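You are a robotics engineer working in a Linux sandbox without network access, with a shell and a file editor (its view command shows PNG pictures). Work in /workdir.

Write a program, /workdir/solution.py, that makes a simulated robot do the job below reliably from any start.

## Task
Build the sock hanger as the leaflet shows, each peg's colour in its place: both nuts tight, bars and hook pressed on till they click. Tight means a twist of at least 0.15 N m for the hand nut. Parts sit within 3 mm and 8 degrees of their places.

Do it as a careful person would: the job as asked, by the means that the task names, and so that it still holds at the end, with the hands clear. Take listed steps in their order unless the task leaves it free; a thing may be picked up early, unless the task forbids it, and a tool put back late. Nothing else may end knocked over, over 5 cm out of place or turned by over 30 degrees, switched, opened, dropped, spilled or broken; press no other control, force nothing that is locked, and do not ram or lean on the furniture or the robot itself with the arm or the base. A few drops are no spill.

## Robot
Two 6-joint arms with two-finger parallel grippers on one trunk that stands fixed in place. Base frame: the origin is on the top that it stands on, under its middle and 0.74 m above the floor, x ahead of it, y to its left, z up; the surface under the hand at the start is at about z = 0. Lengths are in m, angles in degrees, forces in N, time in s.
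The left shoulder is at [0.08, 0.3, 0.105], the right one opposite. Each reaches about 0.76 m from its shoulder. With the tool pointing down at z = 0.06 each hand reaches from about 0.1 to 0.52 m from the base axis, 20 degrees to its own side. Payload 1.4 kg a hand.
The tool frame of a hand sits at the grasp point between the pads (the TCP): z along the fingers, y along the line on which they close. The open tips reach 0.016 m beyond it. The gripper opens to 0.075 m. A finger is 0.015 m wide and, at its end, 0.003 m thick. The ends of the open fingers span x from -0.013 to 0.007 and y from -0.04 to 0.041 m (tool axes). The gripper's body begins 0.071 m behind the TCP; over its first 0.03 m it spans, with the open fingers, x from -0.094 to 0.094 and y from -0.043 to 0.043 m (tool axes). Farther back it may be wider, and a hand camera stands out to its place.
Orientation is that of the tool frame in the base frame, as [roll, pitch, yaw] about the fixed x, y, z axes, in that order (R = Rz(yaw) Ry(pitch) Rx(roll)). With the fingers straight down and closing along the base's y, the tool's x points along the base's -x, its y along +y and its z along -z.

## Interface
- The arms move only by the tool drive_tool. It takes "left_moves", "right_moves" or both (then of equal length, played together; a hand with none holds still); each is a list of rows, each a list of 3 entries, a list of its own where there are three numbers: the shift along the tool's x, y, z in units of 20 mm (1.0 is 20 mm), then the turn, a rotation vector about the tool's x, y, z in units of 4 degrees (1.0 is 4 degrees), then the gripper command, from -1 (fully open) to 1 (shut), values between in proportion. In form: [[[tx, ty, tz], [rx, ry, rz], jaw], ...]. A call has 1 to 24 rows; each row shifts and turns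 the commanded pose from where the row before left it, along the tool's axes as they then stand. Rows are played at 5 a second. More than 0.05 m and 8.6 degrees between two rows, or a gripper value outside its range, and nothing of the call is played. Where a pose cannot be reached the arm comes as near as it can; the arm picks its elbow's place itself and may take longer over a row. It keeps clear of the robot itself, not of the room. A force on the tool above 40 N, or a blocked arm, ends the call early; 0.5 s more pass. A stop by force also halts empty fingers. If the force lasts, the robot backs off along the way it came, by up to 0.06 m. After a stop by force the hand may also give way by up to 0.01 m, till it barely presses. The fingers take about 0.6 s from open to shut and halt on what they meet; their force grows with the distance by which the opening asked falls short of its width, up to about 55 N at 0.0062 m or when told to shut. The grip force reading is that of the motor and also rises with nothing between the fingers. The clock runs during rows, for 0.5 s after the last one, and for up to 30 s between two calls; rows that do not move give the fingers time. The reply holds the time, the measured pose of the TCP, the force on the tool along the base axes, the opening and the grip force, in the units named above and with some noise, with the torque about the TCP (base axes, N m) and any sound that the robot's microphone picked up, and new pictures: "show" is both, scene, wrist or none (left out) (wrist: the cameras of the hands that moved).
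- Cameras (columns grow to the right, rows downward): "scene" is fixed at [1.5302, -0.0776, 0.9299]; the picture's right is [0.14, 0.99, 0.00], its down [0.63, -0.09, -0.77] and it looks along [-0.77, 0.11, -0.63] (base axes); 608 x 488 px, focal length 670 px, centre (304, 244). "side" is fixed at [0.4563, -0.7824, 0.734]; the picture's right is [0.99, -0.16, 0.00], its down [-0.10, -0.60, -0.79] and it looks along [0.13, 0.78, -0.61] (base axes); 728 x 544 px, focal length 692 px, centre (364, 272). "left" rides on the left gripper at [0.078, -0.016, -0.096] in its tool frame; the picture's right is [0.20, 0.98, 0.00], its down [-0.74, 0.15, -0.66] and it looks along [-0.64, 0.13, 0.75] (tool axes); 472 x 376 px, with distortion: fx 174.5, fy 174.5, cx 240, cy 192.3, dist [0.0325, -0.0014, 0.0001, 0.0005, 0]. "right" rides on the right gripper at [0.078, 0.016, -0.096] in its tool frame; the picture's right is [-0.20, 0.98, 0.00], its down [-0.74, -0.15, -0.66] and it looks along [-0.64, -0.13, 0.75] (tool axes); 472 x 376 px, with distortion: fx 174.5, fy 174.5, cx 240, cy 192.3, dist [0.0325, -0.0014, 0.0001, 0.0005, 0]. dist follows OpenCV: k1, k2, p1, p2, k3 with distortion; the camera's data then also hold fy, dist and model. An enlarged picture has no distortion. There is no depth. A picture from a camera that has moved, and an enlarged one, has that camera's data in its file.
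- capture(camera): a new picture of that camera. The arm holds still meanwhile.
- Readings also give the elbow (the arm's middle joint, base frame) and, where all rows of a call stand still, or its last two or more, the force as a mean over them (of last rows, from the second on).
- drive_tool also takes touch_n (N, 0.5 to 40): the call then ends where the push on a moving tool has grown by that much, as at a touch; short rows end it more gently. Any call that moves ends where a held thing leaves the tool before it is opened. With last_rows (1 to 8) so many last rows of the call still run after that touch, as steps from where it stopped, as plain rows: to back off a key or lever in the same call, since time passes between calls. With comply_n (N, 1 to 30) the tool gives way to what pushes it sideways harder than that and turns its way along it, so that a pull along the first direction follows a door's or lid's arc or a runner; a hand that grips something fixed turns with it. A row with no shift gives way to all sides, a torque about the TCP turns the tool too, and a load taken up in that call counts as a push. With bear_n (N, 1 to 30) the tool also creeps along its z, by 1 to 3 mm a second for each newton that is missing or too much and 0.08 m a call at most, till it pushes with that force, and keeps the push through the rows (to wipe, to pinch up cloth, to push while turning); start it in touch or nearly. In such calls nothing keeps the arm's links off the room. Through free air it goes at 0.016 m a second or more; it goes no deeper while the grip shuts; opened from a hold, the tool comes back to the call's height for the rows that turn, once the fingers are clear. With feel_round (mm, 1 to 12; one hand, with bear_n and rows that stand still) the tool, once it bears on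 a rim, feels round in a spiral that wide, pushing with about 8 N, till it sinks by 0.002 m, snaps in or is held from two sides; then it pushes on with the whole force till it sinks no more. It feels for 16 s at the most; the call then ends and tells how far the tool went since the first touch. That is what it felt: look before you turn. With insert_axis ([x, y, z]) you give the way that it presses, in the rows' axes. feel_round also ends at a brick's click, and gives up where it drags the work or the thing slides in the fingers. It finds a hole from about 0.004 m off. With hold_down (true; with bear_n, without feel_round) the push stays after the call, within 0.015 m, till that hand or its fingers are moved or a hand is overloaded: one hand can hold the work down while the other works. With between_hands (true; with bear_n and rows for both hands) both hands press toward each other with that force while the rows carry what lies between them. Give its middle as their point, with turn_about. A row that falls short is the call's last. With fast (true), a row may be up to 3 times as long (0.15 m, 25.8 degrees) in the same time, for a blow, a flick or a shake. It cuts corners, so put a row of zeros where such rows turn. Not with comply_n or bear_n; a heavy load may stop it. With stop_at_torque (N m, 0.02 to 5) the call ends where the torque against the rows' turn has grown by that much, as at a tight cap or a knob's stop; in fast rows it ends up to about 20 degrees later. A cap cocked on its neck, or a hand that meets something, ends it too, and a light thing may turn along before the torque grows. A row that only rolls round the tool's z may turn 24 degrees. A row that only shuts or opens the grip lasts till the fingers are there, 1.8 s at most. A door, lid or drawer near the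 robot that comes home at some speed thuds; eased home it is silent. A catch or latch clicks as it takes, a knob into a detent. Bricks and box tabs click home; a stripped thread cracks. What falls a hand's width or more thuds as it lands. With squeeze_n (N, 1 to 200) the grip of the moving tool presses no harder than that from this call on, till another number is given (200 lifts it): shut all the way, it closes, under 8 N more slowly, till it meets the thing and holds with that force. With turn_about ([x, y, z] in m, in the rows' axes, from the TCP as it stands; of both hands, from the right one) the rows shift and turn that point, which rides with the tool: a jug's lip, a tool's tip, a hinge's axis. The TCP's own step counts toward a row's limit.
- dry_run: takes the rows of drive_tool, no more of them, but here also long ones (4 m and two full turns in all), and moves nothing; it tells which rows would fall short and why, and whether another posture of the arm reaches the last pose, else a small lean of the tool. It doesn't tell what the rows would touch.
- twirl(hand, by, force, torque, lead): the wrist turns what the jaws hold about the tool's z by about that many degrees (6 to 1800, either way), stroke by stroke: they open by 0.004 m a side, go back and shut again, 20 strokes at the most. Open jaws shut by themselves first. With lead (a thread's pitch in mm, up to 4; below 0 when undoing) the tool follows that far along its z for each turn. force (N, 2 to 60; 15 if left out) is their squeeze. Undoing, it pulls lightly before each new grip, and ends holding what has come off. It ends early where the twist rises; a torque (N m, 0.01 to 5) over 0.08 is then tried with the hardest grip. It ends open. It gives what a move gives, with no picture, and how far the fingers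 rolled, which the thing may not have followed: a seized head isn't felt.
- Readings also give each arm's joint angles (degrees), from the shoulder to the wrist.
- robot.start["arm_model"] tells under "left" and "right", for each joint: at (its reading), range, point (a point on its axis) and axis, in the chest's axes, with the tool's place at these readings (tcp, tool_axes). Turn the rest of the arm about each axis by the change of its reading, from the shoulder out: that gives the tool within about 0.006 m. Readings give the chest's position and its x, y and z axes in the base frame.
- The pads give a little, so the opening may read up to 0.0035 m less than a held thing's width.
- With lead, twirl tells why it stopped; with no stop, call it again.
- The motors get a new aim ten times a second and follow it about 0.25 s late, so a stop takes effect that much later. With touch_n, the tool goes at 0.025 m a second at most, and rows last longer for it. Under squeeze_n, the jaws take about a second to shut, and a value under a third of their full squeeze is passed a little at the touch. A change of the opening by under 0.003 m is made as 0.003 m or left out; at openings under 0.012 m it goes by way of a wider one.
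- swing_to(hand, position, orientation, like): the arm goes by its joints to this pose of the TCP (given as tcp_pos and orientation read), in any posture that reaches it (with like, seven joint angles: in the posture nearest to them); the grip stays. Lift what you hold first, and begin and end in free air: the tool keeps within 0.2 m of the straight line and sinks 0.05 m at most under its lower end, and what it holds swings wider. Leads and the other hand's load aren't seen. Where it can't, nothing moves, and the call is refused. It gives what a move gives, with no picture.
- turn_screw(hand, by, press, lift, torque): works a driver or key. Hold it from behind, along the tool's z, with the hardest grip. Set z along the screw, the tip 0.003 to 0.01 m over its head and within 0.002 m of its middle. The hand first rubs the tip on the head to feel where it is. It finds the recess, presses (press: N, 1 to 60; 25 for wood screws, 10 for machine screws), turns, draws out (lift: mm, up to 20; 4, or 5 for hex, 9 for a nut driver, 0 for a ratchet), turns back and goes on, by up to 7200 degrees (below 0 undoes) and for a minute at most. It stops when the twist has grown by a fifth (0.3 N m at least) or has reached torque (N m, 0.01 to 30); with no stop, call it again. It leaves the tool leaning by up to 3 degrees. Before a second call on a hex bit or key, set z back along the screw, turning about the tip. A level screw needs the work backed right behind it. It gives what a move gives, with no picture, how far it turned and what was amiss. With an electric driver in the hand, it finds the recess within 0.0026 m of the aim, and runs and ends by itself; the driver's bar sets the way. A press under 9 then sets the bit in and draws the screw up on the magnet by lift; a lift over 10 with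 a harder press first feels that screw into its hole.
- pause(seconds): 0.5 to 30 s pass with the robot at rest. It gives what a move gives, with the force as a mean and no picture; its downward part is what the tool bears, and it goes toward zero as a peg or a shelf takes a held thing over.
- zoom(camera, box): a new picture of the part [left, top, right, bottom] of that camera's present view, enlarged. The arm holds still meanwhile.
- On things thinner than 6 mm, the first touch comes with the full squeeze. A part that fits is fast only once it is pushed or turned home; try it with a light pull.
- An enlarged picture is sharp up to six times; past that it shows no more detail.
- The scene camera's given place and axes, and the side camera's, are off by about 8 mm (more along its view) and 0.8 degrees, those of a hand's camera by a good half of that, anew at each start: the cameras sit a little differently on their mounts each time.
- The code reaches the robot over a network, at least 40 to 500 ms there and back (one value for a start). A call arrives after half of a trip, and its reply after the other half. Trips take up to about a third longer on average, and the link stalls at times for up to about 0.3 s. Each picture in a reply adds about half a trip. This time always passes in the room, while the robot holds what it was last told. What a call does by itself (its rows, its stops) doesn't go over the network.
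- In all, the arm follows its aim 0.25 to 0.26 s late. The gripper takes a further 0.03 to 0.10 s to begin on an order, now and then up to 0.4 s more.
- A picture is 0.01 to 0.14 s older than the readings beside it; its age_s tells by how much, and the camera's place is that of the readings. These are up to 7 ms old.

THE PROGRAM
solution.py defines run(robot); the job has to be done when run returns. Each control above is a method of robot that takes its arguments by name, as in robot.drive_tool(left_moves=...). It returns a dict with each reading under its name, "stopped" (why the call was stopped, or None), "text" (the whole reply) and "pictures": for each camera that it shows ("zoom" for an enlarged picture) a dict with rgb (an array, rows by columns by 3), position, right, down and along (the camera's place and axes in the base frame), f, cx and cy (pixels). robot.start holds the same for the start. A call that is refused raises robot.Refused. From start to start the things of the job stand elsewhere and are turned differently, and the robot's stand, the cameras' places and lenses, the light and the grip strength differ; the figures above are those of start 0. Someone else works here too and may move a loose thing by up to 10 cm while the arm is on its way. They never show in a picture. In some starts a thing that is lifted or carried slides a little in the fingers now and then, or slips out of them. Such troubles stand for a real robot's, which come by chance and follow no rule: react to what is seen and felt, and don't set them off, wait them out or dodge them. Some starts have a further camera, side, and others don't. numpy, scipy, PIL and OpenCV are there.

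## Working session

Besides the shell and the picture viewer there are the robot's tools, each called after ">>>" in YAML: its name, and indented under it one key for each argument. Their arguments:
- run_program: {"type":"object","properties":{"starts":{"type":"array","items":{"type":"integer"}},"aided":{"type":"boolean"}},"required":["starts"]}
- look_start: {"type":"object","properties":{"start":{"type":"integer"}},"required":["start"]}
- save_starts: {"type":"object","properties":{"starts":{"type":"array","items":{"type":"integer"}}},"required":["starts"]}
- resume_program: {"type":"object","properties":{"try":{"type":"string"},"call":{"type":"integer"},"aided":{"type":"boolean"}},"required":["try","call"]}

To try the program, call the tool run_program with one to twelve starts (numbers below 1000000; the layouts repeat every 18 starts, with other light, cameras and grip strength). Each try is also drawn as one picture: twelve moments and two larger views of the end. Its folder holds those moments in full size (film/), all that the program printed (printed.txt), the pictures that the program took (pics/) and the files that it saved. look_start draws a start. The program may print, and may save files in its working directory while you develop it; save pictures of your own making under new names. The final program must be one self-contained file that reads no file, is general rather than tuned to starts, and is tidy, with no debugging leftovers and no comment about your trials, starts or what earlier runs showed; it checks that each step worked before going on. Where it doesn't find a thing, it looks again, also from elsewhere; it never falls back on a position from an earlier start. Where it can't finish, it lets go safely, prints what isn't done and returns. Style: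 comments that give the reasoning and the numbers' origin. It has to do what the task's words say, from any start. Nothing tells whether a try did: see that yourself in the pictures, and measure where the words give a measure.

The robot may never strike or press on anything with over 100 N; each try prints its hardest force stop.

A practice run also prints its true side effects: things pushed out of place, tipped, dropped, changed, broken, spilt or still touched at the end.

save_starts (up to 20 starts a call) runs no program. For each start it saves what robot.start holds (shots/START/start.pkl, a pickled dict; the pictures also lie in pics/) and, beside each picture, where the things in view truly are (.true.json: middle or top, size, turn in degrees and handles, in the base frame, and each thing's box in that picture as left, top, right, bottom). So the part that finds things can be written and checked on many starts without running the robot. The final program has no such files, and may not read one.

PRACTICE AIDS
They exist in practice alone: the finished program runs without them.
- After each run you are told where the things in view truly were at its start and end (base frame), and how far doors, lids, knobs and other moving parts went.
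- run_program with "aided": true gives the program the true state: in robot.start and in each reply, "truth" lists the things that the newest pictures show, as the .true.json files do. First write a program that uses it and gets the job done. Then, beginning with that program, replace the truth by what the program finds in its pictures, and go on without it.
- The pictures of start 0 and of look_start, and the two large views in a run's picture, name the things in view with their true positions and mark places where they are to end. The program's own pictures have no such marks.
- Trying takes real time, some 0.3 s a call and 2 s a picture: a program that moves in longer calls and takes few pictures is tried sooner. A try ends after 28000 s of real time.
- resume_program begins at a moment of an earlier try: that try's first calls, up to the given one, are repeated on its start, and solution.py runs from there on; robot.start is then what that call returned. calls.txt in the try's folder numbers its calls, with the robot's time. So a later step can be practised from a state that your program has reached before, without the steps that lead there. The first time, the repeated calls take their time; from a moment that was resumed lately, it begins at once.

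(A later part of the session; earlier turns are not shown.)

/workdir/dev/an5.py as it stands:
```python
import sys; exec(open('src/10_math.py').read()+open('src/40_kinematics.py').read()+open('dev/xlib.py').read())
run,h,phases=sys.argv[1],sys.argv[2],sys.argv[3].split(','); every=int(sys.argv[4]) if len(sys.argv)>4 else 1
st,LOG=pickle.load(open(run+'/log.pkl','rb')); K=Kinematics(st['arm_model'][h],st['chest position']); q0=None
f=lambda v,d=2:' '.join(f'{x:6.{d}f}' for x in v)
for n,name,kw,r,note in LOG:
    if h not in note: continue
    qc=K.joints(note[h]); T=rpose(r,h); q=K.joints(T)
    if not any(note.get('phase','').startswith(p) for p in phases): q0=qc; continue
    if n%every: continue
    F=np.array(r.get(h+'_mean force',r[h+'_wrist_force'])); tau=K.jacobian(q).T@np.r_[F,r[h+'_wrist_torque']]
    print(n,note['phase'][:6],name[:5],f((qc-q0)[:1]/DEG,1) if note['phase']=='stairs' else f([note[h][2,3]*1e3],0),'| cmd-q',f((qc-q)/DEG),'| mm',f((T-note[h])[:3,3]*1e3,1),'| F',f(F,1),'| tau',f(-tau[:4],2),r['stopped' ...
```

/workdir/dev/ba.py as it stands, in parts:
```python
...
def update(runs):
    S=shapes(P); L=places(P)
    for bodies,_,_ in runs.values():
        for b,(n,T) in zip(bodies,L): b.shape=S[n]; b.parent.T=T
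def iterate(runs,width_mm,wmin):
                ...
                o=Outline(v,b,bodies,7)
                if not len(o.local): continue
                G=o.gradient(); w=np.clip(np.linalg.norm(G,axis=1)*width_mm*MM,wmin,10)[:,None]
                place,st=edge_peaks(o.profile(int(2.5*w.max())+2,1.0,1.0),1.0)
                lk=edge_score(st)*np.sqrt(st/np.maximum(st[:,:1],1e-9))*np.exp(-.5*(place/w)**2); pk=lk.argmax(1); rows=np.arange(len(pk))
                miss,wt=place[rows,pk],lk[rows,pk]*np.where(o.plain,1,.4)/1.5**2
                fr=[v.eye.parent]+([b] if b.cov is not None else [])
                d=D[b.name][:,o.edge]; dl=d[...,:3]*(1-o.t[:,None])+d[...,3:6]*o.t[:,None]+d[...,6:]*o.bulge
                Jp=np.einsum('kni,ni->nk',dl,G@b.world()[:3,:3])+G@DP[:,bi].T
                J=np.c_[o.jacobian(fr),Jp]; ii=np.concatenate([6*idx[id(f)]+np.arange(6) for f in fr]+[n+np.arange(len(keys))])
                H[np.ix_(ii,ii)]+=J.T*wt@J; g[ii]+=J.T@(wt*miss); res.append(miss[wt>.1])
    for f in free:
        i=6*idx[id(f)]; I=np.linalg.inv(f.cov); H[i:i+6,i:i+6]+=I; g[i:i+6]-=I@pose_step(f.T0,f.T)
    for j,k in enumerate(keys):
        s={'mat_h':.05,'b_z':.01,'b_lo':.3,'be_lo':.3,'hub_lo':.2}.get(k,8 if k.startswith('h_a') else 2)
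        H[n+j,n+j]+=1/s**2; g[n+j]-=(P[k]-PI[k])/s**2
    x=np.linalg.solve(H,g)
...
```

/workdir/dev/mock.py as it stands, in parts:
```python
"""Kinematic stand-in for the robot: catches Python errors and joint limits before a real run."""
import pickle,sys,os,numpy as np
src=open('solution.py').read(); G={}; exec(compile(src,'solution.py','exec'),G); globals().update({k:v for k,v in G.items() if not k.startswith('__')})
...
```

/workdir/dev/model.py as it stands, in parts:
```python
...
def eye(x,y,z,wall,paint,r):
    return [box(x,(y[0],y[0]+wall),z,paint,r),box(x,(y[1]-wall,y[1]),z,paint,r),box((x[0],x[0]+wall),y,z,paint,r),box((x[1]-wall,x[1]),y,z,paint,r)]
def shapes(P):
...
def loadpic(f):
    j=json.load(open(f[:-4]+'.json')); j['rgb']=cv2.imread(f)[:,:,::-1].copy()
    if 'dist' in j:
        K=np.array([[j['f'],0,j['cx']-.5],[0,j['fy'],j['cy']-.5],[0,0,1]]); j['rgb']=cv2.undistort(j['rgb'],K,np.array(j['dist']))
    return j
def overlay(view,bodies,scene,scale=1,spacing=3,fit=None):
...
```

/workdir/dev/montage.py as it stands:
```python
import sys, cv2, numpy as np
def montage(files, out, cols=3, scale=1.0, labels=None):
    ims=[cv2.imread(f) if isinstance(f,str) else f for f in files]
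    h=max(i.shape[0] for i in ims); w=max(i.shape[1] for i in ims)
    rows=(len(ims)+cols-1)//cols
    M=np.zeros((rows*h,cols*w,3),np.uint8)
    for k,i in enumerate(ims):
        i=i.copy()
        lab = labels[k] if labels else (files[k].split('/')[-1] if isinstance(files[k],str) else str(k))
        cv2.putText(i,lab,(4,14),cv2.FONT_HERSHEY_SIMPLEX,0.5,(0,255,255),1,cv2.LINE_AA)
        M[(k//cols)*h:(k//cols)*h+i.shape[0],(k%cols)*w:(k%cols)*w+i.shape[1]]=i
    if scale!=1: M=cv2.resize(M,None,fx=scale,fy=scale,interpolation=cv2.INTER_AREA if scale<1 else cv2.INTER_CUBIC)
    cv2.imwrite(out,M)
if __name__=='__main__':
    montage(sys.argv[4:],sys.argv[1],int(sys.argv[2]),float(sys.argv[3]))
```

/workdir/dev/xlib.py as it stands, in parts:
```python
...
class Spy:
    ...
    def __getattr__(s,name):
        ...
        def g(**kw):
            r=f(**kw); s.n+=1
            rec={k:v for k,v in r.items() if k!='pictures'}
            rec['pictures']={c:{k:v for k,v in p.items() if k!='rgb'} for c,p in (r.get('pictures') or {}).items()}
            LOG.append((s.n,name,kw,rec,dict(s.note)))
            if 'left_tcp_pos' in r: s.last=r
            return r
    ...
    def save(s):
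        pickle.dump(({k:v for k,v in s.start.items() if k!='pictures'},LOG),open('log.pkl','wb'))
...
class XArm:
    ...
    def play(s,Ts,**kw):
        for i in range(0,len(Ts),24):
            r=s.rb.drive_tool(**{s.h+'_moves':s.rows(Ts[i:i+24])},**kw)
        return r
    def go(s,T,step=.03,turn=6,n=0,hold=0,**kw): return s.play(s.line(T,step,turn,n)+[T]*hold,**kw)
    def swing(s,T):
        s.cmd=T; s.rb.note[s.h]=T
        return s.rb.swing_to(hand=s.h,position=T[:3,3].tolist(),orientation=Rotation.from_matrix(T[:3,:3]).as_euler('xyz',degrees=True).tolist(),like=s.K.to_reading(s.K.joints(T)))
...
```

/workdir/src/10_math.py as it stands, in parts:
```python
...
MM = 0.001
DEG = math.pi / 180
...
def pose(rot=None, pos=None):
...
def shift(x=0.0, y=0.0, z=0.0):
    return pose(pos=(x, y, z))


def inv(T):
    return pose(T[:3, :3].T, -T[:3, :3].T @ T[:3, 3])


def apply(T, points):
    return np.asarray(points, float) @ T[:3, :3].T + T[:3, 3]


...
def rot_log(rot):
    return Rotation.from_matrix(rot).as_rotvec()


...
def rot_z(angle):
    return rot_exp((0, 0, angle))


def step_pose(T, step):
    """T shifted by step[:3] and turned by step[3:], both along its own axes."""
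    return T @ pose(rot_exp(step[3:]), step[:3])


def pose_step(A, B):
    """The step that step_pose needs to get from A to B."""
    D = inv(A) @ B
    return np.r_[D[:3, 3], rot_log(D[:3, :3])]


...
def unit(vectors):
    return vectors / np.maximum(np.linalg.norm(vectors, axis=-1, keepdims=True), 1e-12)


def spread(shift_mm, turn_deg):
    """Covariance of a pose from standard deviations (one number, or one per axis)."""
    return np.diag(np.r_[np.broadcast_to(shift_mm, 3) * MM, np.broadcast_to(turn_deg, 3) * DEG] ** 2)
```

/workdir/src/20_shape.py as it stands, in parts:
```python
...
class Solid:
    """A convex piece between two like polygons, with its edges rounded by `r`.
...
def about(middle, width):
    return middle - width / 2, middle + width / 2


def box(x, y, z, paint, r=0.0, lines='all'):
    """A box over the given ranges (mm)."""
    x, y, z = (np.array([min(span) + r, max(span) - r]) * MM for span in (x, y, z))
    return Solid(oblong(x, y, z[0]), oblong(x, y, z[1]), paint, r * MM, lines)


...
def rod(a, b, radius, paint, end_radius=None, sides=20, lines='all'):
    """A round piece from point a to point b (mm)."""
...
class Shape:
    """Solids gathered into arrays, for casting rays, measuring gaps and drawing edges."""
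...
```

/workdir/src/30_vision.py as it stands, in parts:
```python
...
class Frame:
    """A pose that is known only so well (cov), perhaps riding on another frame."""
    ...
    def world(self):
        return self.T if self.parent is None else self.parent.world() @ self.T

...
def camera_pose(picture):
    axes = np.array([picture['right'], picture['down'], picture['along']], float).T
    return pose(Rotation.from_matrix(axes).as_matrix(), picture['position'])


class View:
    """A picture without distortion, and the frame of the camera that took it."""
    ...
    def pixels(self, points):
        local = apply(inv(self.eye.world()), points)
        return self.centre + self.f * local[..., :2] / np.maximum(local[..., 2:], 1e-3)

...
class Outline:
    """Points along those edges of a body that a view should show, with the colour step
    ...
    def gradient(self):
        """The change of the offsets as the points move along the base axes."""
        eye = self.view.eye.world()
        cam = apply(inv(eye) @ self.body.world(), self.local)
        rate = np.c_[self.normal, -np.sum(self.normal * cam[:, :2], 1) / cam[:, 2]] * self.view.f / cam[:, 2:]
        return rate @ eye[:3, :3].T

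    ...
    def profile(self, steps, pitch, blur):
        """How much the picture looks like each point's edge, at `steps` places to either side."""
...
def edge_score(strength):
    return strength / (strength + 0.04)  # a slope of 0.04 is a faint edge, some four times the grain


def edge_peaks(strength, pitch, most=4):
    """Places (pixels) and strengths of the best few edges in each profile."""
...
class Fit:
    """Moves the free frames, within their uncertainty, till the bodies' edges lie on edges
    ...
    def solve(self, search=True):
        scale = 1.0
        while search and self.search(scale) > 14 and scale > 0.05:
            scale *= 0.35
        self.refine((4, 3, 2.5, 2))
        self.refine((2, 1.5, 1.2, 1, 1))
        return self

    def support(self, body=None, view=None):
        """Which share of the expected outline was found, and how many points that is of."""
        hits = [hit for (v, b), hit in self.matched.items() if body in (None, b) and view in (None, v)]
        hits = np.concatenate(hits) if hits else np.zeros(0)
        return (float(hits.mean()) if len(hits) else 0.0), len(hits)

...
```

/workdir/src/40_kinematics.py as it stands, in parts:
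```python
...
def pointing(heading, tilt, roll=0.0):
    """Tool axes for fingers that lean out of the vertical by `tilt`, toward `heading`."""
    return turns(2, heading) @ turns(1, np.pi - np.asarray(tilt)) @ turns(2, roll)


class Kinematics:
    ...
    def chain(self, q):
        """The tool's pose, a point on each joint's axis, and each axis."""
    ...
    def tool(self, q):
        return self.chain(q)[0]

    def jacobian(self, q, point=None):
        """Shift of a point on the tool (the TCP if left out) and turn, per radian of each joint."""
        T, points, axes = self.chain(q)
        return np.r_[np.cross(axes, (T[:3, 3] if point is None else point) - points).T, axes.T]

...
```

```bash
cd /workdir && sed -i 's/^import pickle$/import pickle,time/; s/LOG.append((s.n,name,kw,rec,dict(s.note)))/LOG.append((s.n,name,kw,rec,dict(s.note,wall=time.time())))/' dev/xlib.py && cat > dev/e6.py <<'EOF'
def run(robot):
    rb=Spy(robot); L=XArm(rb,'left'); R=XArm(rb,'right')
    try:
        L.go(pose(pointing(0,20*DEG),(.42,.29,.21)))
        qa=np.array([-30,42,28,60,0,0])*DEG; A=L.K.tool(qa); L.go(A)
        side=np.array([.5,.866,0])
        for name,d,n,kw in (('zero',0,5,{}),('tiny',.01,8,{}),('p3',.3,8,{}),('one',1.5,8,{}),('five',6,8,{}),('touch',1.5,8,dict(touch_n=35))):
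            rb.note['phase']=name
            for i in range(n): L.play([shift(*(side*d*MM*(1 if i<n/2 else -1)))@L.cmd],**kw)
        rb.note['phase']='rot'
        for i in range(6): L.play([L.cmd@pose(rot_z(.3*DEG))])
        rb.note['phase']='multi'
        for i in range(6): L.play([shift(*(side*.5*MM*k))@L.cmd for k in (1,2,3,3,3,3)])
        rb.note['phase']='swing'
        for i in range(6): L.swing(shift(*(-side*1.5*MM))@L.cmd)
    finally: rb.save()
EOF
cat src/10_math.py src/40_kinematics.py dev/xlib.py dev/e6.py > solution.py && python3 dev/mock.py | tail -1; head -12 runs/008_start2/calls.txt;  python3 dev/an5.py runs/008_start2 right stairs 1 | cut -c1-100 | sed -n 8,36p
```

```text
mock ok: calls 65 pictures 0 time 61.90000000000003
1 1.4 s drive_tool
2 4.3 s drive_tool
3 6.6 s drive_tool
4 9.4 s drive_tool
5 10.3 s drive_tool
6 11.1 s drive_tool
7 12.0 s drive_tool
8 12.9 s drive_tool
9 13.9 s drive_tool
10 14.8 s drive_tool
11 15.7 s drive_tool
12 16.6 s drive_tool
12 stairs drive    2.8 | cmd-q   0.09   0.77  -0.91   0.35   0.14   0.24 | mm   -1.8    0.6    2.4 |
13 stairs drive    2.6 | cmd-q  -0.02   0.19   0.02  -0.30  -0.08   0.05 | mm   -0.9    0.7    1.3 |
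14 stairs drive    2.4 | cmd-q  -0.14   0.08  -0.73   0.37  -0.22  -0.14 | mm    0.3    1.0   -3.2 |
15 stairs drive    2.2 | cmd-q  -0.26   0.00  -0.84   0.16  -0.37  -0.28 | mm    0.3    2.2   -5.3 |
16 stairs drive    2.0 | cmd-q   0.02  -0.20  -0.73  -0.02   0.02  -0.27 | mm   -0.9    1.0   -7.1 |
17 stairs drive    1.8 | cmd-q  -0.18  -0.45  -0.13  -0.47  -0.25  -0.31 | mm   -0.0    1.8   -6.7 |
18 stairs drive    1.6 | cmd-q  -0.27  -0.66   0.39  -0.49  -0.49  -0.46 | mm    1.3    1.2   -5.2 |
19 stairs drive    1.4 | cmd-q  -0.23  -0.72   0.56  -0.07  -0.44  -0.45 | mm    2.3   -0.2   -3.6 |
20 stairs drive    1.2 | cmd-q  -0.15  -1.02   0.68  -0.59  -0.27  -0.35 | mm    1.4    0.1   -7.2 |
21 stairs drive    1.0 | cmd-q  -0.24  -1.02   0.26  -0.47  -0.34  -0.34 | mm    1.6    0.9   -9.7 |
22 stairs drive    0.8 | cmd-q  -0.28  -0.80   0.20  -0.21  -0.30  -0.52 | mm    2.4    1.0   -7.3 |
23 stairs drive    0.6 | cmd-q  -0.37  -1.16   0.57  -0.72  -0.47  -0.53 | mm    2.5    1.7   -9.8 |
24 stairs drive    0.4 | cmd-q  -0.41  -1.40   1.93  -1.25  -0.61  -0.47 | mm    3.2    0.9   -4.2 |
25 stairs drive    0.2 | cmd-q  -0.21  -0.77  -0.19   0.05  -0.52  -0.36 | mm    1.6   -0.2   -9.0 |
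26 stairs drive    0.0 | cmd-q  -0.23  -0.85  -0.03  -0.32  -0.51  -0.32 | mm    1.2    0.4   -9.8 |
27 stairs drive   -0.2 | cmd-q  -0.12  -0.62  -0.78  -0.00  -0.44  -0.46 | mm    0.3    0.2  -11.9 |
28 stairs drive   -0.4 | cmd-q  -0.21  -0.39  -0.93   0.42  -0.53  -0.34 | mm    1.2    0.1   -9.3 |
29 stairs drive   -0.6 | cmd-q  -0.06  -0.63  -0.78   0.20  -0.36  -0.29 | mm    0.5   -0.8  -11.3 |
30 stairs drive   -0.8 | cmd-q  -0.12  -0.84   0.08  -0.14  -0.38  -0.30 | mm    1.4   -0.8   -8.4 |
31 stairs drive   -1.0 | cmd-q  -0.21  -0.33  -0.78   0.31  -0.49  -0.44 | mm    1.3    0.3   -8.0 |
32 stairs drive   -1.2 | cmd-q  -0.25  -0.32  -1.05   0.28  -0.55  -0.55 | mm    1.3    0.8  -10.0 |
33 stairs drive   -1.4 | cmd-q  -0.09  -0.37  -0.77   0.15  -0.33  -0.62 | mm    0.7    0.0   -8.9 |
34 stairs drive   -1.6 | cmd-q  -0.34  -0.37  -1.25   0.53  -0.67  -0.49 | mm    2.2    0.7  -11.2 |
35 stairs drive   -1.8 | cmd-q  -0.25  -0.72   0.21  -0.38  -0.61  -0.55 | mm    1.7    0.2   -7.1 |
36 stairs drive   -2.0 | cmd-q  -0.24  -0.74   0.03  -0.29  -0.58  -0.41 | mm    1.6   -0.1   -8.3 |
37 stairs drive   -2.2 | cmd-q  -0.30  -0.99   0.45  -0.76  -0.47  -0.55 | mm    2.3    0.9   -9.3 |
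38 stairs drive   -2.4 | cmd-q  -0.34  -1.01  -0.04  -0.74  -0.50  -0.38 | mm    2.3    1.1  -13.1 |
39 stairs drive   -2.6 | cmd-q  -0.17  -0.91   0.08  -0.87  -0.28  -0.34 | mm    1.1    0.6  -11.6 |
40 stairs drive   -2.8 | cmd-q  -0.24  -0.51  -1.05  -0.14  -0.35  -0.51 | mm    1.6    1.0  -13.4 |
```

>>> run_program:
  starts: [2]

```text
start 2: the program ran to its end; ended at 66 s after 65 calls; force stops 0; side effects: none; picture: runs/009_start2/film.png
truly, at the start (base frame, m): hanging peg middle [0.387, 0.187, 0.055], turned 135.0 degrees; hanging peg middle [0.29, 0.089, 0.055], turned 135.0 degrees; hanging peg middle [0.324, 0.185, 0.055], turned 135.0 degrees; hanging peg middle [0.42, 0.219, 0.055], turned 135.0 degrees; hanging peg middle [0.322, 0.122, 0.055], turned 135.0 degrees; hanging peg middle [0.356, 0.218, 0.055], turned 135.0 degrees; hanging peg middle [0.259, 0.12, 0.055], turned 135.0 degrees; hanging peg middle [0.355, 0.154, 0.055], turned 135.0 degrees; hanging peg middle [0.389, 0.25, 0.055], turned 135.0 degrees; hanging peg middle [0.291, 0.153, 0.055], turned 135.0 degrees; hanger post middle [0.318, 0.269, 0.038], turned -135.0 degrees; cross bar middle [0.761, -0.252, 0.027], turned 135.0 degrees; cross bar middle [0.732, -0.223, 0.027], turned 135.0 degrees; cross bar middle [0.703, -0.194, 0.027], turned 135.0 degrees; cross bar middle [0.674, -0.165, 0.027], turned 135.0 degrees; hand nut middle [0.608, 0.042, 0.019], turned 135.0 degrees
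truly, at the end (base frame, m): hanging peg middle [0.387, 0.187, 0.055], turned 135.0 degrees; hanging peg middle [0.29, 0.089, 0.055], turned 135.0 degrees; hanging peg middle [0.324, 0.185, 0.055], turned 135.0 degrees; hanging peg middle [0.42, 0.219, 0.055], turned 135.0 degrees; hanging peg middle [0.322, 0.122, 0.055], turned 135.0 degrees; hanging peg middle [0.356, 0.218, 0.055], turned 135.0 degrees; hanging peg middle [0.259, 0.12, 0.055], turned 135.0 degrees; hanging peg middle [0.355, 0.154, 0.055], turned 135.0 degrees; hanging peg middle [0.389, 0.25, 0.055], turned 135.0 degrees; hanging peg middle [0.291, 0.153, 0.055], turned 135.0 degrees; hanger post middle [0.318, 0.269, 0.038], turned -135.0 degrees; cross bar middle [0.761, -0.252, 0.027], turned 135.0 degrees; cross bar middle [0.732, -0.223, 0.027], turned 135.0 degrees; cross bar middle [0.703, -0.194, 0.027], turned 135.0 degrees; cross bar middle [0.674, -0.165, 0.027], turned 135.0 degrees; hand nut middle [0.608, 0.042, 0.019], turned 135.0 degrees
```

```bash
cd /workdir && python3 dev/an5.py runs/009_start2 left zero,tiny,p3,one,five,touch,rot,multi,swing | cut -c1-10,24-125; python3 - <<'EOF'
import pickle
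st,L=pickle.load(open('runs/009_start2/log.pkl','rb'))
print([(l[0],l[3]['time'],round(l[4]['wall']-L[0][4]['wall'],1)) for l in L[::6]])
EOF
```

```text
3 zero drimd-q  -0.18   1.30  -1.28   0.69   0.30   0.33 | mm   -0.7    3.2    5.9 | F   -5.6    3.3   -4.4 | ta
4 zero drimd-q  -0.17   1.22  -1.11   0.59   0.31   0.34 | mm   -0.7    3.1    6.0 | F   -3.9    2.7   -2.7 | ta
5 zero drimd-q  -0.17   1.22  -1.11   0.59   0.31   0.34 | mm   -0.7    3.1    6.0 | F   -3.9    2.3   -2.7 | ta
6 zero drimd-q  -0.16   1.18  -1.05   0.57   0.32   0.34 | mm   -0.7    3.0    6.0 | F   -4.1    2.5   -2.9 | ta
7 zero drimd-q  -0.15   1.24  -1.16   0.62   0.32   0.35 | mm   -0.8    3.0    6.0 | F   -3.7    2.4   -2.7 | ta
8 tiny drimd-q  -0.14   1.21  -1.10   0.59   0.33   0.35 | mm   -0.8    2.9    6.0 | F   -3.5    2.4   -2.7 | ta
9 tiny drimd-q  -0.14   1.21  -1.10   0.59   0.33   0.36 | mm   -0.8    2.9    6.0 | F   -3.5    2.7   -2.8 | ta
10 tiny drcmd-q  -0.14   1.21  -1.10   0.59   0.34   0.36 | mm   -0.9    2.9    6.0 | F   -3.2    2.1   -2.3 | t
11 tiny drcmd-q  -0.13   1.17  -1.03   0.56   0.34   0.36 | mm   -0.9    2.7    6.0 | F   -3.6    1.8   -2.1 | t
12 tiny drcmd-q  -0.15   1.13  -0.92   0.50   0.25   0.29 | mm   -0.9    2.8    6.1 | F   -3.5    2.3   -2.2 | t
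13 tiny drcmd-q  -0.14   1.09  -0.86   0.47   0.26   0.29 | mm   -0.8    2.7    6.1 | F   -3.6    2.0   -2.3 | t
14 tiny drcmd-q  -0.14   1.44  -1.57   0.93   0.26   0.29 | mm   -0.8    2.7    6.1 | F   -3.2    2.4   -2.4 | t
15 tiny drcmd-q  -0.14   1.44  -1.57   0.93   0.26   0.29 | mm   -0.8    2.7    6.1 | F   -3.5    1.9   -2.5 | t
16 p3 drivd-q  -0.13   0.39   0.34  -0.23   0.26   0.30 | mm   -0.4    2.3    5.2 | F   -4.6    3.0   -3.8 | tau
17 p3 drivd-q  -0.09   0.67  -0.19   0.13   0.29   0.32 | mm   -0.5    2.1    5.4 | F   -3.7    1.7   -3.7 | tau
18 p3 drivd-q  -0.06   0.29   0.53  -0.22   0.32   0.34 | mm   -0.3    1.6    5.5 | F   -4.8    2.3   -3.4 | tau
19 p3 drivd-q  -0.08  -0.02   1.24  -0.62   0.40   0.33 | mm   -0.0    1.9    6.0 | F   -4.0    1.9   -2.5 | tau
20 p3 drivd-q  -0.11  -0.02   1.24  -0.62   0.38   0.31 | mm    0.1    2.2    6.0 | F   -4.7    3.1   -3.4 | tau
21 p3 drivd-q  -0.03  -0.72   2.66  -1.34   0.37   0.30 | mm    0.2    1.2    6.4 | F   -0.2    0.1   -0.7 | tau
22 p3 drivd-q  -0.09  -0.36   1.91  -1.05   0.31   0.26 | mm   -0.1    1.9    5.9 | F   -3.8    1.7   -2.6 | tau
23 p3 drivd-q  -0.24  -0.34  -0.77  -0.19   0.19   0.17 | mm    1.0    2.7   -8.6 | F    5.9   -3.8    2.9 | tau
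24 one drimd-q  -0.06   0.21  -2.28   0.67   0.33   0.29 | mm    0.3    1.4  -10.8 | F    4.8   -2.1    2.4 | ta
25 one drimd-q  -0.03  -0.18  -1.47   0.25   0.36   0.31 | mm    0.5    1.0  -10.4 | F    4.6   -2.4    2.5 | ta
26 one drimd-q   0.12   0.13  -1.49   0.66   0.47   0.40 | mm    0.4   -0.3   -6.5 | F   -5.6    2.3   -4.5 | ta
27 one drimd-q   0.20   0.28  -1.55   0.78   0.39   0.32 | mm   -0.1   -1.2   -5.2 | F   -1.8   -0.5   -2.2 | ta
28 one drimd-q   0.06   0.14  -1.24   0.60   0.27   0.23 | mm    0.5   -0.2   -5.0 | F   -0.2    0.4   -1.4 | ta
29 one drimd-q  -0.03   0.44  -1.30   0.86   0.21   0.17 | mm    0.9    0.4   -1.8 | F   -3.0    2.0   -2.1 | ta
30 one drimd-q  -0.09   0.60  -0.42   0.62   0.08   0.07 | mm    0.6    0.9    4.7 | F   -4.0    2.1   -2.9 | ta
31 one drimd-q  -0.22   0.46  -0.08   0.42  -0.10  -0.08 | mm    1.1    1.7    5.0 | F   -0.6    0.4    0.2 | ta
32 five drcmd-q   0.23   0.23   0.70  -0.04   0.41   0.35 | mm   -0.8   -1.1    6.6 | F   -1.8    0.7   -0.5 | t
33 five drcmd-q   0.25   0.15   0.86  -0.10   0.43   0.30 | mm   -0.7   -1.2    6.6 | F   -5.2    2.5   -2.7 | t
34 five drcmd-q   0.23   0.47  -0.12   0.26   0.49   0.35 | mm   -0.9   -0.7    4.4 | F   -3.8    0.7   -2.4 | t
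35 five drcmd-q   0.24   0.29   0.72   0.01   0.49   0.38 | mm   -0.7   -1.0    7.3 | F   -5.0    2.0   -3.0 | t
36 five drcmd-q  -0.22  -0.40   0.69  -0.69  -0.08  -0.09 | mm    0.4    2.1   -1.3 | F    3.0   -2.0    2.5 | t
37 five drcmd-q  -0.26  -0.70  -0.89  -0.21  -0.34  -0.28 | mm    1.1    1.5  -12.9 | F   -0.4    1.1   -1.3 | t
38 five drcmd-q  -0.30  -0.57  -0.88  -0.06  -0.53  -0.41 | mm    1.2    1.3  -11.1 | F    2.8   -1.1    1.1 | t
39 five drcmd-q  -0.40  -0.85  -0.27  -0.38  -0.70  -0.53 | mm    1.7    1.7  -10.8 | F    4.8   -2.1    1.6 | t
40 touch d cmd-q  -0.26  -0.57  -0.93  -0.01  -0.51  -0.37 | mm    1.1    0.9  -11.3 | F    0.9    0.1   -0.3 | 
41 touch d cmd-q  -0.18  -0.80  -0.40  -0.31  -0.38  -0.26 | mm    1.0    0.5  -10.9 | F    2.0   -0.9    0.3 | 
42 touch d cmd-q  -0.04  -0.12  -0.63   0.35  -0.28  -0.16 | mm    0.6   -0.7   -4.2 | F   -1.9    1.6   -0.8 | 
43 touch d cmd-q   0.06  -0.28  -0.31   0.19  -0.13  -0.03 | mm    0.5   -1.3   -4.1 | F   -0.1   -0.1   -0.2 | 
44 touch d cmd-q  -0.09  -0.29  -0.20   0.09  -0.32  -0.19 | mm    0.8   -0.3   -3.8 | F    2.1   -1.7    1.2 | 
45 touch d cmd-q  -0.12  -0.79   0.71  -0.42  -0.42  -0.28 | mm    1.2   -0.4   -4.1 | F    3.3   -0.3    1.9 | 
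46 touch d cmd-q  -0.21  -0.44  -0.07   0.01  -0.49  -0.34 | mm    1.4    0.3   -4.6 | F    0.8   -0.4    0.7 | 
47 touch d cmd-q  -0.24  -0.34  -0.60   0.14  -0.51  -0.35 | mm    1.3    0.6   -6.7 | F   -3.8    1.7   -2.7 | 
48 rot drimd-q  -0.28  -0.52  -0.14  -0.14  -0.62  -0.14 | mm    1.2    0.6   -6.2 | F    0.1    1.6   -0.8 | ta
49 rot drimd-q  -0.23   0.56  -1.18   0.41  -0.53   0.07 | mm   -0.6    1.1   -1.1 | F   -4.8    3.4   -4.4 | ta
50 rot drimd-q  -0.21   0.60  -2.56   0.96  -0.28   0.31 | mm   -0.1    1.2   -8.1 | F   -4.8    3.2   -4.7 | ta
51 rot drimd-q  -0.32   0.72  -0.92   0.60  -0.52   0.10 | mm    0.2    1.7    2.6 | F   -6.8    4.1   -3.9 | ta
52 rot drimd-q  -0.26   0.75  -0.77   0.62  -0.39   0.44 | mm    0.1    1.3    3.9 | F   -2.8    2.9   -2.2 | ta
53 rot drimd-q  -0.32   0.32   0.35  -0.06  -0.57   0.26 | mm   -0.0    1.5    5.1 | F   -3.0    2.2   -2.7 | ta
54 multi d cmd-q  -0.14   0.05   0.98  -0.42  -0.33   0.38 | mm   -0.6    0.5    5.6 | F   -5.1    3.3   -3.2 | 
55 multi d cmd-q  -0.08  -0.42   1.80  -0.77  -0.26   0.36 | mm   -0.1   -0.2    5.4 | F   -1.9    1.3   -1.4 | 
56 multi d cmd-q   0.02  -0.46   1.90  -0.83  -0.16   0.36 | mm   -0.5   -0.8    5.5 | F   -3.5    2.4   -2.4 | 
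57 multi d cmd-q   0.16  -0.98   1.54  -0.83   0.07   0.42 | mm    0.1   -2.0   -1.8 | F    2.3   -1.4    1.6 | 
58 multi d cmd-q   0.20  -1.01   0.90  -0.77   0.20   0.48 | mm   -0.2   -1.9   -5.9 | F    2.2   -1.5    1.5 | 
59 multi d cmd-q   0.24  -0.91   0.72  -0.69   0.23   0.50 | mm   -0.4   -2.1   -5.9 | F   -0.8    0.1   -1.3 | 
60 swing s cmd-q   0.07  -0.92   0.61  -0.56   0.10   0.40 | mm    0.5   -1.1   -6.4 | F    3.5   -1.6    1.6 | 
61 swing s cmd-q  -0.01  -0.89   0.57  -0.56  -0.04   0.28 | mm    0.7   -0.6   -6.3 | F    3.5   -2.2    2.5 | 
62 swing s cmd-q  -0.10  -1.04   0.84  -0.78  -0.18   0.16 | mm    0.8   -0.1   -6.6 | F   -0.9    0.6   -0.6 | 
63 swing s cmd-q  -0.21  -1.26   1.00  -0.82  -0.26   0.08 | mm    1.8    0.4   -7.8 | F    5.1   -1.6    2.3 | 
64 swing s cmd-q  -0.25  -1.25   0.86  -0.79  -0.37  -0.01 | mm    1.8    0.6   -8.5 | F    4.4   -2.6    2.7 | 
65 swing s cmd-q  -0.28  -1.12   0.56  -0.62  -0.37  -0.09 | mm    2.0    0.9   -8.7 | F    1.8   -0.2    0.8 | 
[(1, 1.4, 0.0), (7, 8.6, 6.3), (13, 13.7, 10.8), (19, 18.9, 15.5), (25, 24.1, 20.2), (31, 29.3, 24.9), (37, 34.4, 29.7), (43, 39.6, 34.4), (49, 45.1, 39.5), (55, 52.9, 46.0), (61, 62.1, 53.9)]
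```

```bash
cd /workdir
python3 - <<'EOF'
import sys; sys.path.insert(0,'dev')
from montage import montage
import cv2,numpy as np
def g(f,crop=None,s=1):
    im=cv2.imread(f)
    if crop: im=im[crop[1]:crop[3],crop[0]:crop[2]]
    return cv2.resize((255*(im/255.)**.6).astype('uint8'),None,fx=s,fy=s,interpolation=cv2.INTER_CUBIC)
import glob; print([f[-12:] for f in sorted(glob.glob('runs/005_start2/pics/*.png'))[-18:]])
montage([g('shots/1/pics/000_left.png',(100,120,400,376),1.6),g('shots/3/pics/000_right.png',(80,120,380,376),1.6)]+[g(f'runs/005_start2/pics/{k}') for k in sorted(f[-12:] for f in glob.glob('runs/005_start2/pics/*.png') if f[-12:-9] in ('097','100','103','104'))],'view/a.png',3)
EOF
```

```text
['033_zoom.png', '034_zoom.png', '035_zoom.png', '096_left.png', '098_zoom.png', '099_zoom.png', '100_left.png', '101_zoom.png', '102_zoom.png', '103_left.png', '105_zoom.png', '106_zoom.png', '107_left.png', '109_left.png', '110_zoom.png', '111_zoom.png', '15_right.png', '15_scene.png']
```

View /workdir/view/a.png

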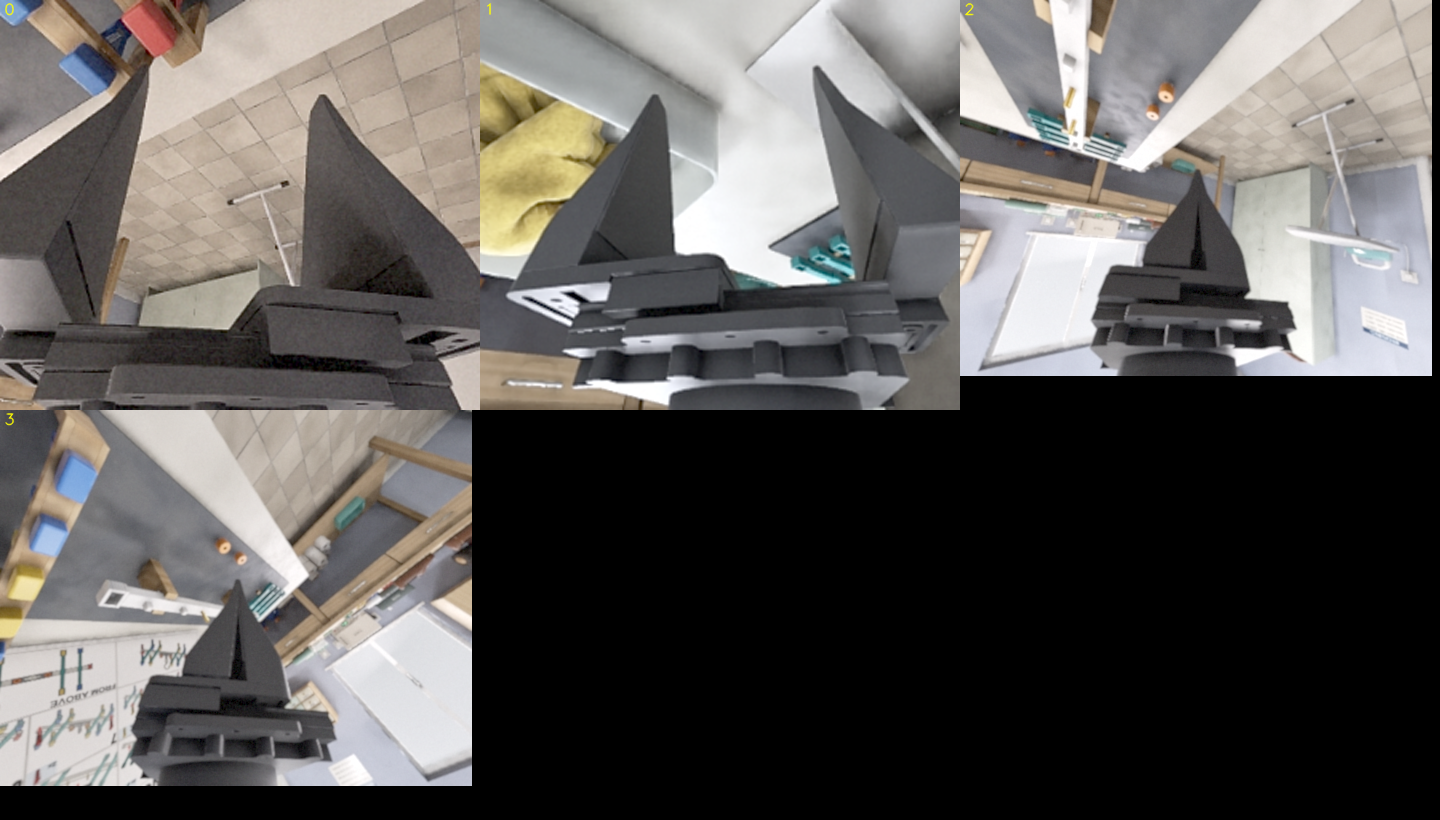

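```bash
cd /workdir && cat > dev/fing0.py <<'EOF'
import sys; sys.path.insert(0,'dev')
from model import *
from montage import montage
P,cams,bods=pickle.load(open('dev/ba2.pkl','rb'))
C={n:T for r in cams.values() for n,T in r}
st,LOG=pickle.load(open('runs/005_start2/log.pkl','rb'))
def rp(r): return pose(Rotation.from_euler('xyz',r['left_orientation'],degrees=True).as_matrix(),r['left_tcp_pos'])
last=None; H=[]
for n,name,kw,r in LOG:
    if 'left_tcp_pos' in r: last=r
    if name=='zoom' and kw['camera']!='left': H.append((kw['camera'],rp(last),last['left_grip_width']))
names=['098','099','101','102','105','106','110','111']; H=H[-8:]
EXT={k:(View(loadpic(f'runs/005_start2/pics/{k}_zoom.png'),Frame(C[f'runs/006_start2/pics/000_{c}.png'])),T,w) for k,(c,T,w) in zip(names,H)}
if __name__=='__main__':
  out=[]
  for k,plane,at in (('110','y',None),('111','y',None),('098','x',-5)):
    v,T,w=EXT[k]; eye=apply(inv(T),v.eye.world()[:3,3]); print(k,w,unit(eye))
    A,Z=np.meshgrid(np.arange(-120,110,.4) if plane=='y' else np.arange(-80,80,.4),np.arange(-220,30,.4))
    pts=np.stack([A,0*A+np.sign(eye[1])*w*500,Z],-1) if plane=='y' else np.stack([0*A+at,A,Z],-1)
    im=cv2.remap((255*(v.rgb[:,:,::-1]/255.)**.6).astype('uint8'),v.pixels(apply(T,pts*MM)).astype(np.float32),None,cv2.INTER_CUBIC)
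    for a in range(-120,110,20):
        for z in range(-220,30,20): cv2.drawMarker(im,(int((a-A[0,0])/.4),int((z+220)/.4)),(0,0,255) if a or z else (0,255,0),cv2.MARKER_CROSS,5)
    out.append(im)
  montage(out,'view/a.png',3)
EOF
python3 dev/fing0.py
```

```text
110 0.075 [-0.269 -0.954  0.134]
111 0.075 [ 0.363 -0.927  0.095]
098 0.075 [-0.986  0.096  0.138]
```

View /workdir/view/a.png

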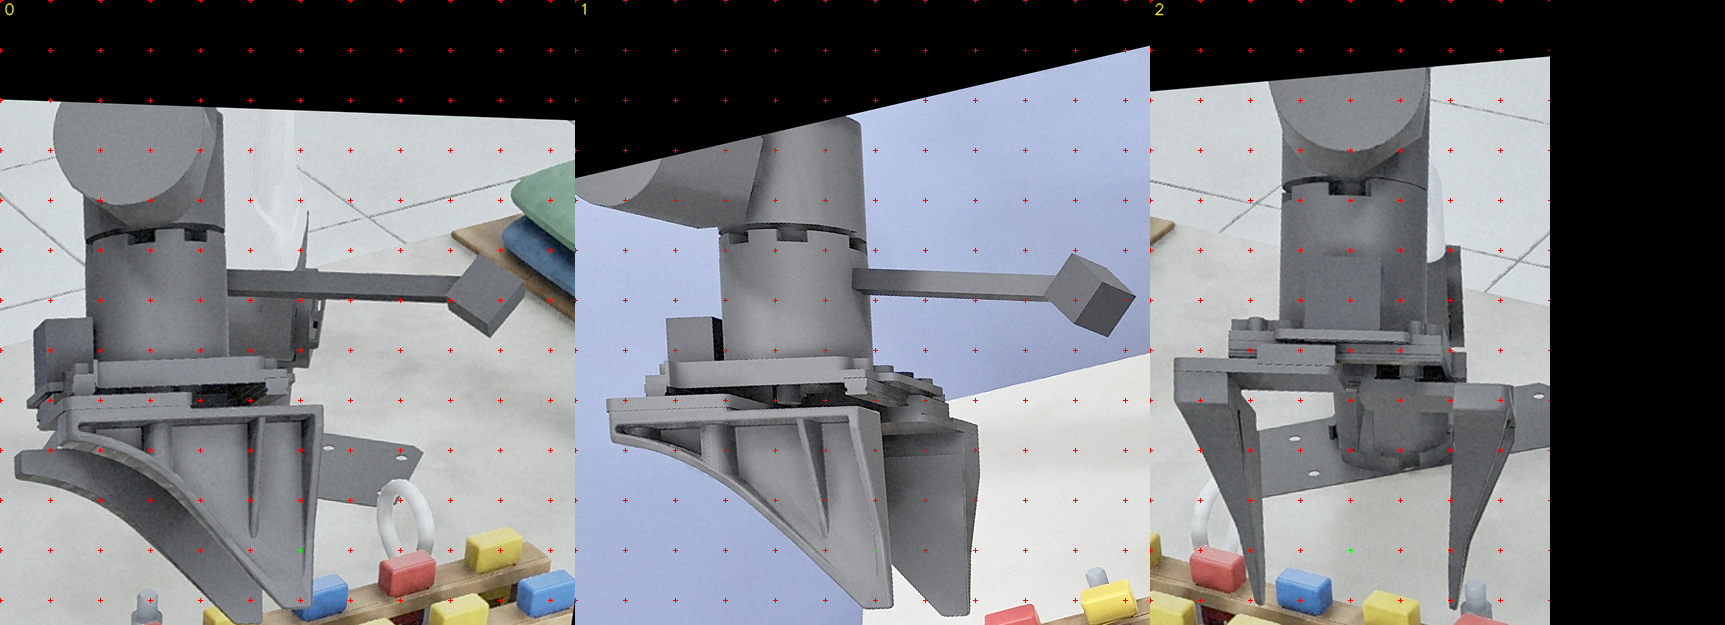

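```bash
cd /workdir && cat > dev/gba.py <<'EOF'
"""General bundle adjustment: parameters P of shapes(P) and free frames, over (view, bodies, scene) items."""
from model import *
def gba(P,keys,sig,P_prior,shapes,items,free,bodies,width_mm,wmin,spacing=5):
    idx={id(f):i for i,f in enumerate(free)}; n=6*len(free); N=n+len(keys); H=np.zeros((N,N)); g=np.zeros(N)
    S=shapes(P); D={k:[] for k in S}
    for b in bodies: b.shape=S[b.name]
    for k in keys:
        Q=dict(P); Q[k]+=0.01; S2=shapes(Q)
        for s in S: D[s].append(np.c_[S2[s].a-S[s].a,S2[s].b-S[s].b,S2[s].r-S[s].r]/0.01)
    D={k:np.array(v) for k,v in D.items()}; res=[]
    for v,bs,scene in items:
        for b in bs:
            o=Outline(v,b,scene,spacing)
            if not len(o.local): continue
            G=o.gradient(); w=np.clip(np.linalg.norm(G,axis=1)*width_mm*MM,wmin,12)[:,None]
            place,st=edge_peaks(o.profile(int(2.5*w.max())+2,1.0,1.0),1.0)
            lk=edge_score(st)*np.sqrt(st/np.maximum(st[:,:1],1e-9))*np.exp(-.5*(place/w)**2); pk=lk.argmax(1); rows=np.arange(len(pk))
            miss,wt=place[rows,pk],lk[rows,pk]*np.where(o.plain,1,.3)/1.5**2
            fr=[f for f in dict.fromkeys(b.chain()+v.eye.chain()) if id(f) in idx]
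            d=D[b.name][:,o.edge]; dl=d[...,:3]*(1-o.t[:,None])+d[...,3:6]*o.t[:,None]+d[...,6:]*o.bulge
            J=np.c_[o.jacobian(fr),np.einsum('kni,ni->nk',dl,G@b.world()[:3,:3])]; ii=np.concatenate([6*idx[id(f)]+np.arange(6) for f in fr]+[n+np.arange(len(keys))]).astype(int)
            H[np.ix_(ii,ii)]+=J.T*wt@J; g[ii]+=J.T@(wt*miss); res.append(miss[wt>.1])
    for f in free:
        i=6*idx[id(f)]; I=np.linalg.inv(f.cov); H[i:i+6,i:i+6]+=I; g[i:i+6]-=I@pose_step(f.T0,f.T)
    for j,k in enumerate(keys):
        s=sig(k); H[n+j,n+j]+=1/s**2; g[n+j]-=(P[k]-P_prior[k])/s**2
    x=np.linalg.solve(H,g)
    for f in free: f.T=step_pose(f.T,x[6*idx[id(f)]:][:6])
    for j,k in enumerate(keys): P[k]=float(P[k]+x[n+j])
    S=shapes(P)
    for b in bodies: b.shape=S[b.name]
    res=np.concatenate(res); print('iter',width_mm,len(res),res.std().round(3),np.abs(x[n:]).max().round(2),flush=True)
def freed(T,cov,parent=None,shape=None,name=''):
    f=Frame(T.copy(),cov,parent,shape,name); f.T0=T.copy(); return f
EOF
cat > dev/fing1.py <<'EOF'
import sys; sys.path.insert(0,'dev')
from fing0 import *
from gba import *
ZS=[16,14,0,-14,-28,-42,-54,-65]
P=dict(gap=0,tip=16,root=-65,bar_r=28.5,pl_x0=-88,pl_x1=0,pl_y=43,pl_z0=-71,pl_z1=-83,cam_s=22,cam_back=13)
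for i,(a,b,t,t2) in enumerate([(-5,3.5,2.2,2.2),(-7.5,5,2.7,2.7),(-21,5,4.5,4.5),(-35,5,7,7),(-48,5,12,12),(-68,5,18,18),(-95,5,24,24),(-95,5,24,24)]): P.update({f'a{i}':a,f'b{i}':b,f't{i}':t,f's{i}':t2})
MOUNT={h:pose(Rotation.from_matrix(np.array([[.2*s,.98,0],[-.74,.15*s,-.66],[-.64,.13*s,.75]]).T).as_matrix(),(.078,-.016*s,-.096)) for h,s in (('left',1),('right',-1))}
def hshapes(P):
    S={}; zs=[P['tip'],P['tip']-2]+ZS[2:-1]+[P['root']]
    for s,n in ((1,'f+'),(-1,'f-')):
        ring=[np.array([(P[f'a{i}'],s*P['gap'],z),(P[f'b{i}'],s*P['gap'],z),(P[f'b{i}'],s*P[f't{i}'],z),(P[f'a{i}'],s*P[f's{i}'],z)])*MM for i,z in enumerate(zs)]
        S[n]=Shape([Solid(a,b,'black',lines='outline') for a,b in zip(ring,ring[1:])])
    S['body']=Shape([rod((-44,0,-83),(-44,0,-165),P['bar_r'],'black',lines='outline',sides=32),box((P['pl_x0'],P['pl_x1']),(-P['pl_y'],P['pl_y']),(P['pl_z0'],P['pl_z1']),'black',lines='outline'),box((-95,5),(-45,45),(-64,-72),'black',lines='none')])
    c=P['cam_s']; S['cam']=Shape([box(about(0,c),about(0,c),about(-P['cam_back'],c),'black',lines='outline')])
    return S
S=hshapes(P); bodies=[]; items=[]; free=[]
def hand(T,w,mount):
    bs=[Frame(shift(0,w/2),None,T,S['f+'],'f+'),Frame(shift(0,-w/2),None,T,S['f-'],'f-'),Frame(np.eye(4),None,T,S['body'],'body')]
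    if mount is not None: bs.append(Frame(mount,None,T,S['cam'],'cam'))
    bodies.extend(bs); return bs
def rpos(r,h): return pose(Rotation.from_euler('xyz',r[h+'_orientation'],degrees=True).as_matrix(),r[h+'_tcp_pos'])
ms={h:[] for h in MOUNT}
for f in sorted(glob.glob('shots/*/start.pkl')):
    s=pickle.load(open(f,'rb'))
    for h in ms: ms[h].append(pose_step(MOUNT[h],inv(rpos(s,h))@camera_pose(s['pictures'][h])))
for h in ms: MOUNT[h]=step_pose(MOUNT[h],np.mean(ms[h],0)); print(h,np.std(ms[h],0)*[1e3,1e3,1e3,57,57,57],MOUNT[h][:3,3]*1e3)
ext=[]
for pair in (('098','099'),('101','102'),('105','106'),('110','111')):
    v,T,w=EXT[pair[0]]; F=freed(T,spread(6,2.5)); bs=hand(F,w,MOUNT['left']); free.append(F); vs=[EXT[k][0] for k in pair]
    F.T=shift(0,0,-.007)@T; f=Fit(vs,bs,bs,[F]).solve(); print(pair,f.support(),pose_step(T,F.T)*[1e3,1e3,1e3,57,57,57])
    items+=[(v,bs,bs) for v in vs]; ext+=items[-2:]
for w in (3,3,2,2,1.5,1): gba(P,[k for k in P if k not in('tip','gap')],lambda k:4,dict(P),hshapes,items,free,bodies,w,1.5)
S=hshapes(P); own=[]
for f in sorted(glob.glob('shots/*/pics/000_left.png')+glob.glob('shots/*/pics/000_right.png')):
    h=f.split('_')[-1][:-4]; E=freed(MOUNT[h],spread(5,.45)); v=View(loadpic(f),E); bs=hand(Frame(np.eye(4)),.075,None)
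    ft=Fit([v],bs[:2],bs,[E]).solve()
    if ft.support()[0]>.4: free.append(E); items.append((v,bs[:2],bs)); own.append((h,E,items[-1]))
print(len(own))
E=freed(MOUNT['left'],spread(5,.45)); free.append(E)
for k,w in (('096',.075),('100',0),('103',0),('109',.075)):
    v=View(loadpic(f'runs/005_start2/pics/{k}_left.png'),E); bs=hand(Frame(np.eye(4)),w,None); items.append((v,bs[:2],bs))
    if k=='096': Fit([v],bs[:2],bs,[E]).solve()
PI=dict(P)
for w in (2,2,1.5,1.5,1,1,.7,.7,.5,.5): gba(P,[k for k in P if k not in('tip',)],lambda k:2,PI,hshapes,items,free,bodies,w,1.2)
print(' '.join(f'{k}={v:.1f}' for k,v in P.items()))
for h in MOUNT:
    d=np.array([np.r_[E.T[:3,3]-MOUNT[h][:3,3],rot_log(E.T[:3,:3]@MOUNT[h][:3,:3].T)] for hh,E,_ in own if hh==h])*[1e3,1e3,1e3,57,57,57]; print(h,d.mean(0),d.std(0))
pickle.dump((P,MOUNT),open('dev/fing.pkl','wb'))
montage([overlay(v,b,s)[20:470,80:620] for v,b,s in (ext[0],ext[3],ext[4],ext[7])]+[overlay(*it,scale=2)[260:710,200:740] for it in (own[0][2],own[30][2],items[-3],items[-1])],'view/a.png',4)
EOF
python3 dev/fing1.py
```

```text
left [0.534 0.369 0.323 0.053 0.062 0.059] [ 78.199 -16.19  -96.411]
right [0.438 0.292 0.264 0.059 0.045 0.052] [ 78.211  16.183 -96.262]
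('098', '099') (0.4419475655430712, 534) [9.038 2.165 5.031 1.983 3.833 1.342]
('101', '102') (0.5416666666666666, 384) [ 9.013  1.64   4.791  1.394  4.014 -0.59 ]
('105', '106') (0.578088578088578, 429) [ 7.645 -8.889  4.881  3.839  0.33  -2.388]
('110', '111') (0.48643006263048016, 479) [ 1.     2.086  3.85  -1.527  2.697 -1.804]
iter 3 1901 2.767 4.06
iter 3 1905 2.476 1.21
iter 2 1837 1.817 0.96
iter 2 1835 1.795 0.81
iter 1.5 1778 1.53 0.7
iter 1 1674 1.17 0.83
52
iter 2 8139 1.651 2.59
iter 2 8267 1.689 2.08
iter 1.5 8150 1.446 1.95
iter 1.5 8079 1.508 2.62
iter 1 7733 1.158 2.93
iter 1 7758 1.097 2.59
iter 0.7 7499 0.888 1.59
iter 0.7 7500 0.862 0.95
iter 0.5 7271 0.725 1.36
iter 0.5 7248 0.705 1.1
gap=0.9 tip=16.0 root=-70.1 bar_r=28.1 pl_x0=-78.6 pl_x1=-2.4 pl_y=43.6 pl_z0=-71.0 pl_z1=-83.8 cam_s=20.2 cam_back=13.0 a0=-7.5 b0=4.4 t0=1.7 s0=2.5 a1=-10.6 b1=4.8 t1=2.4 s1=0.9 a2=-22.3 b2=4.9 t2=4.6 s2=3.8 a3=-33.5 b3=5.3 t3=7.4 s3=7.8 a4=-42.4 b4=5.0 t4=13.6 s4=15.4 a5=-62.6 b5=5.9 t5=19.0 s5=19.2 a6=-94.7 b6=-0.6 t6=28.7 s6=23.7 a7=-93.7 b7=14.4 t7=12.2 s7=12.0
left [-1.697  0.053  3.374  0.008  0.006 -0.035] [4.327 2.553 3.852 0.482 0.217 0.298]
right [-2.117  0.243  2.938 -0.343  0.093  0.234] [3.752 2.17  3.569 0.196 0.134 0.301]
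```

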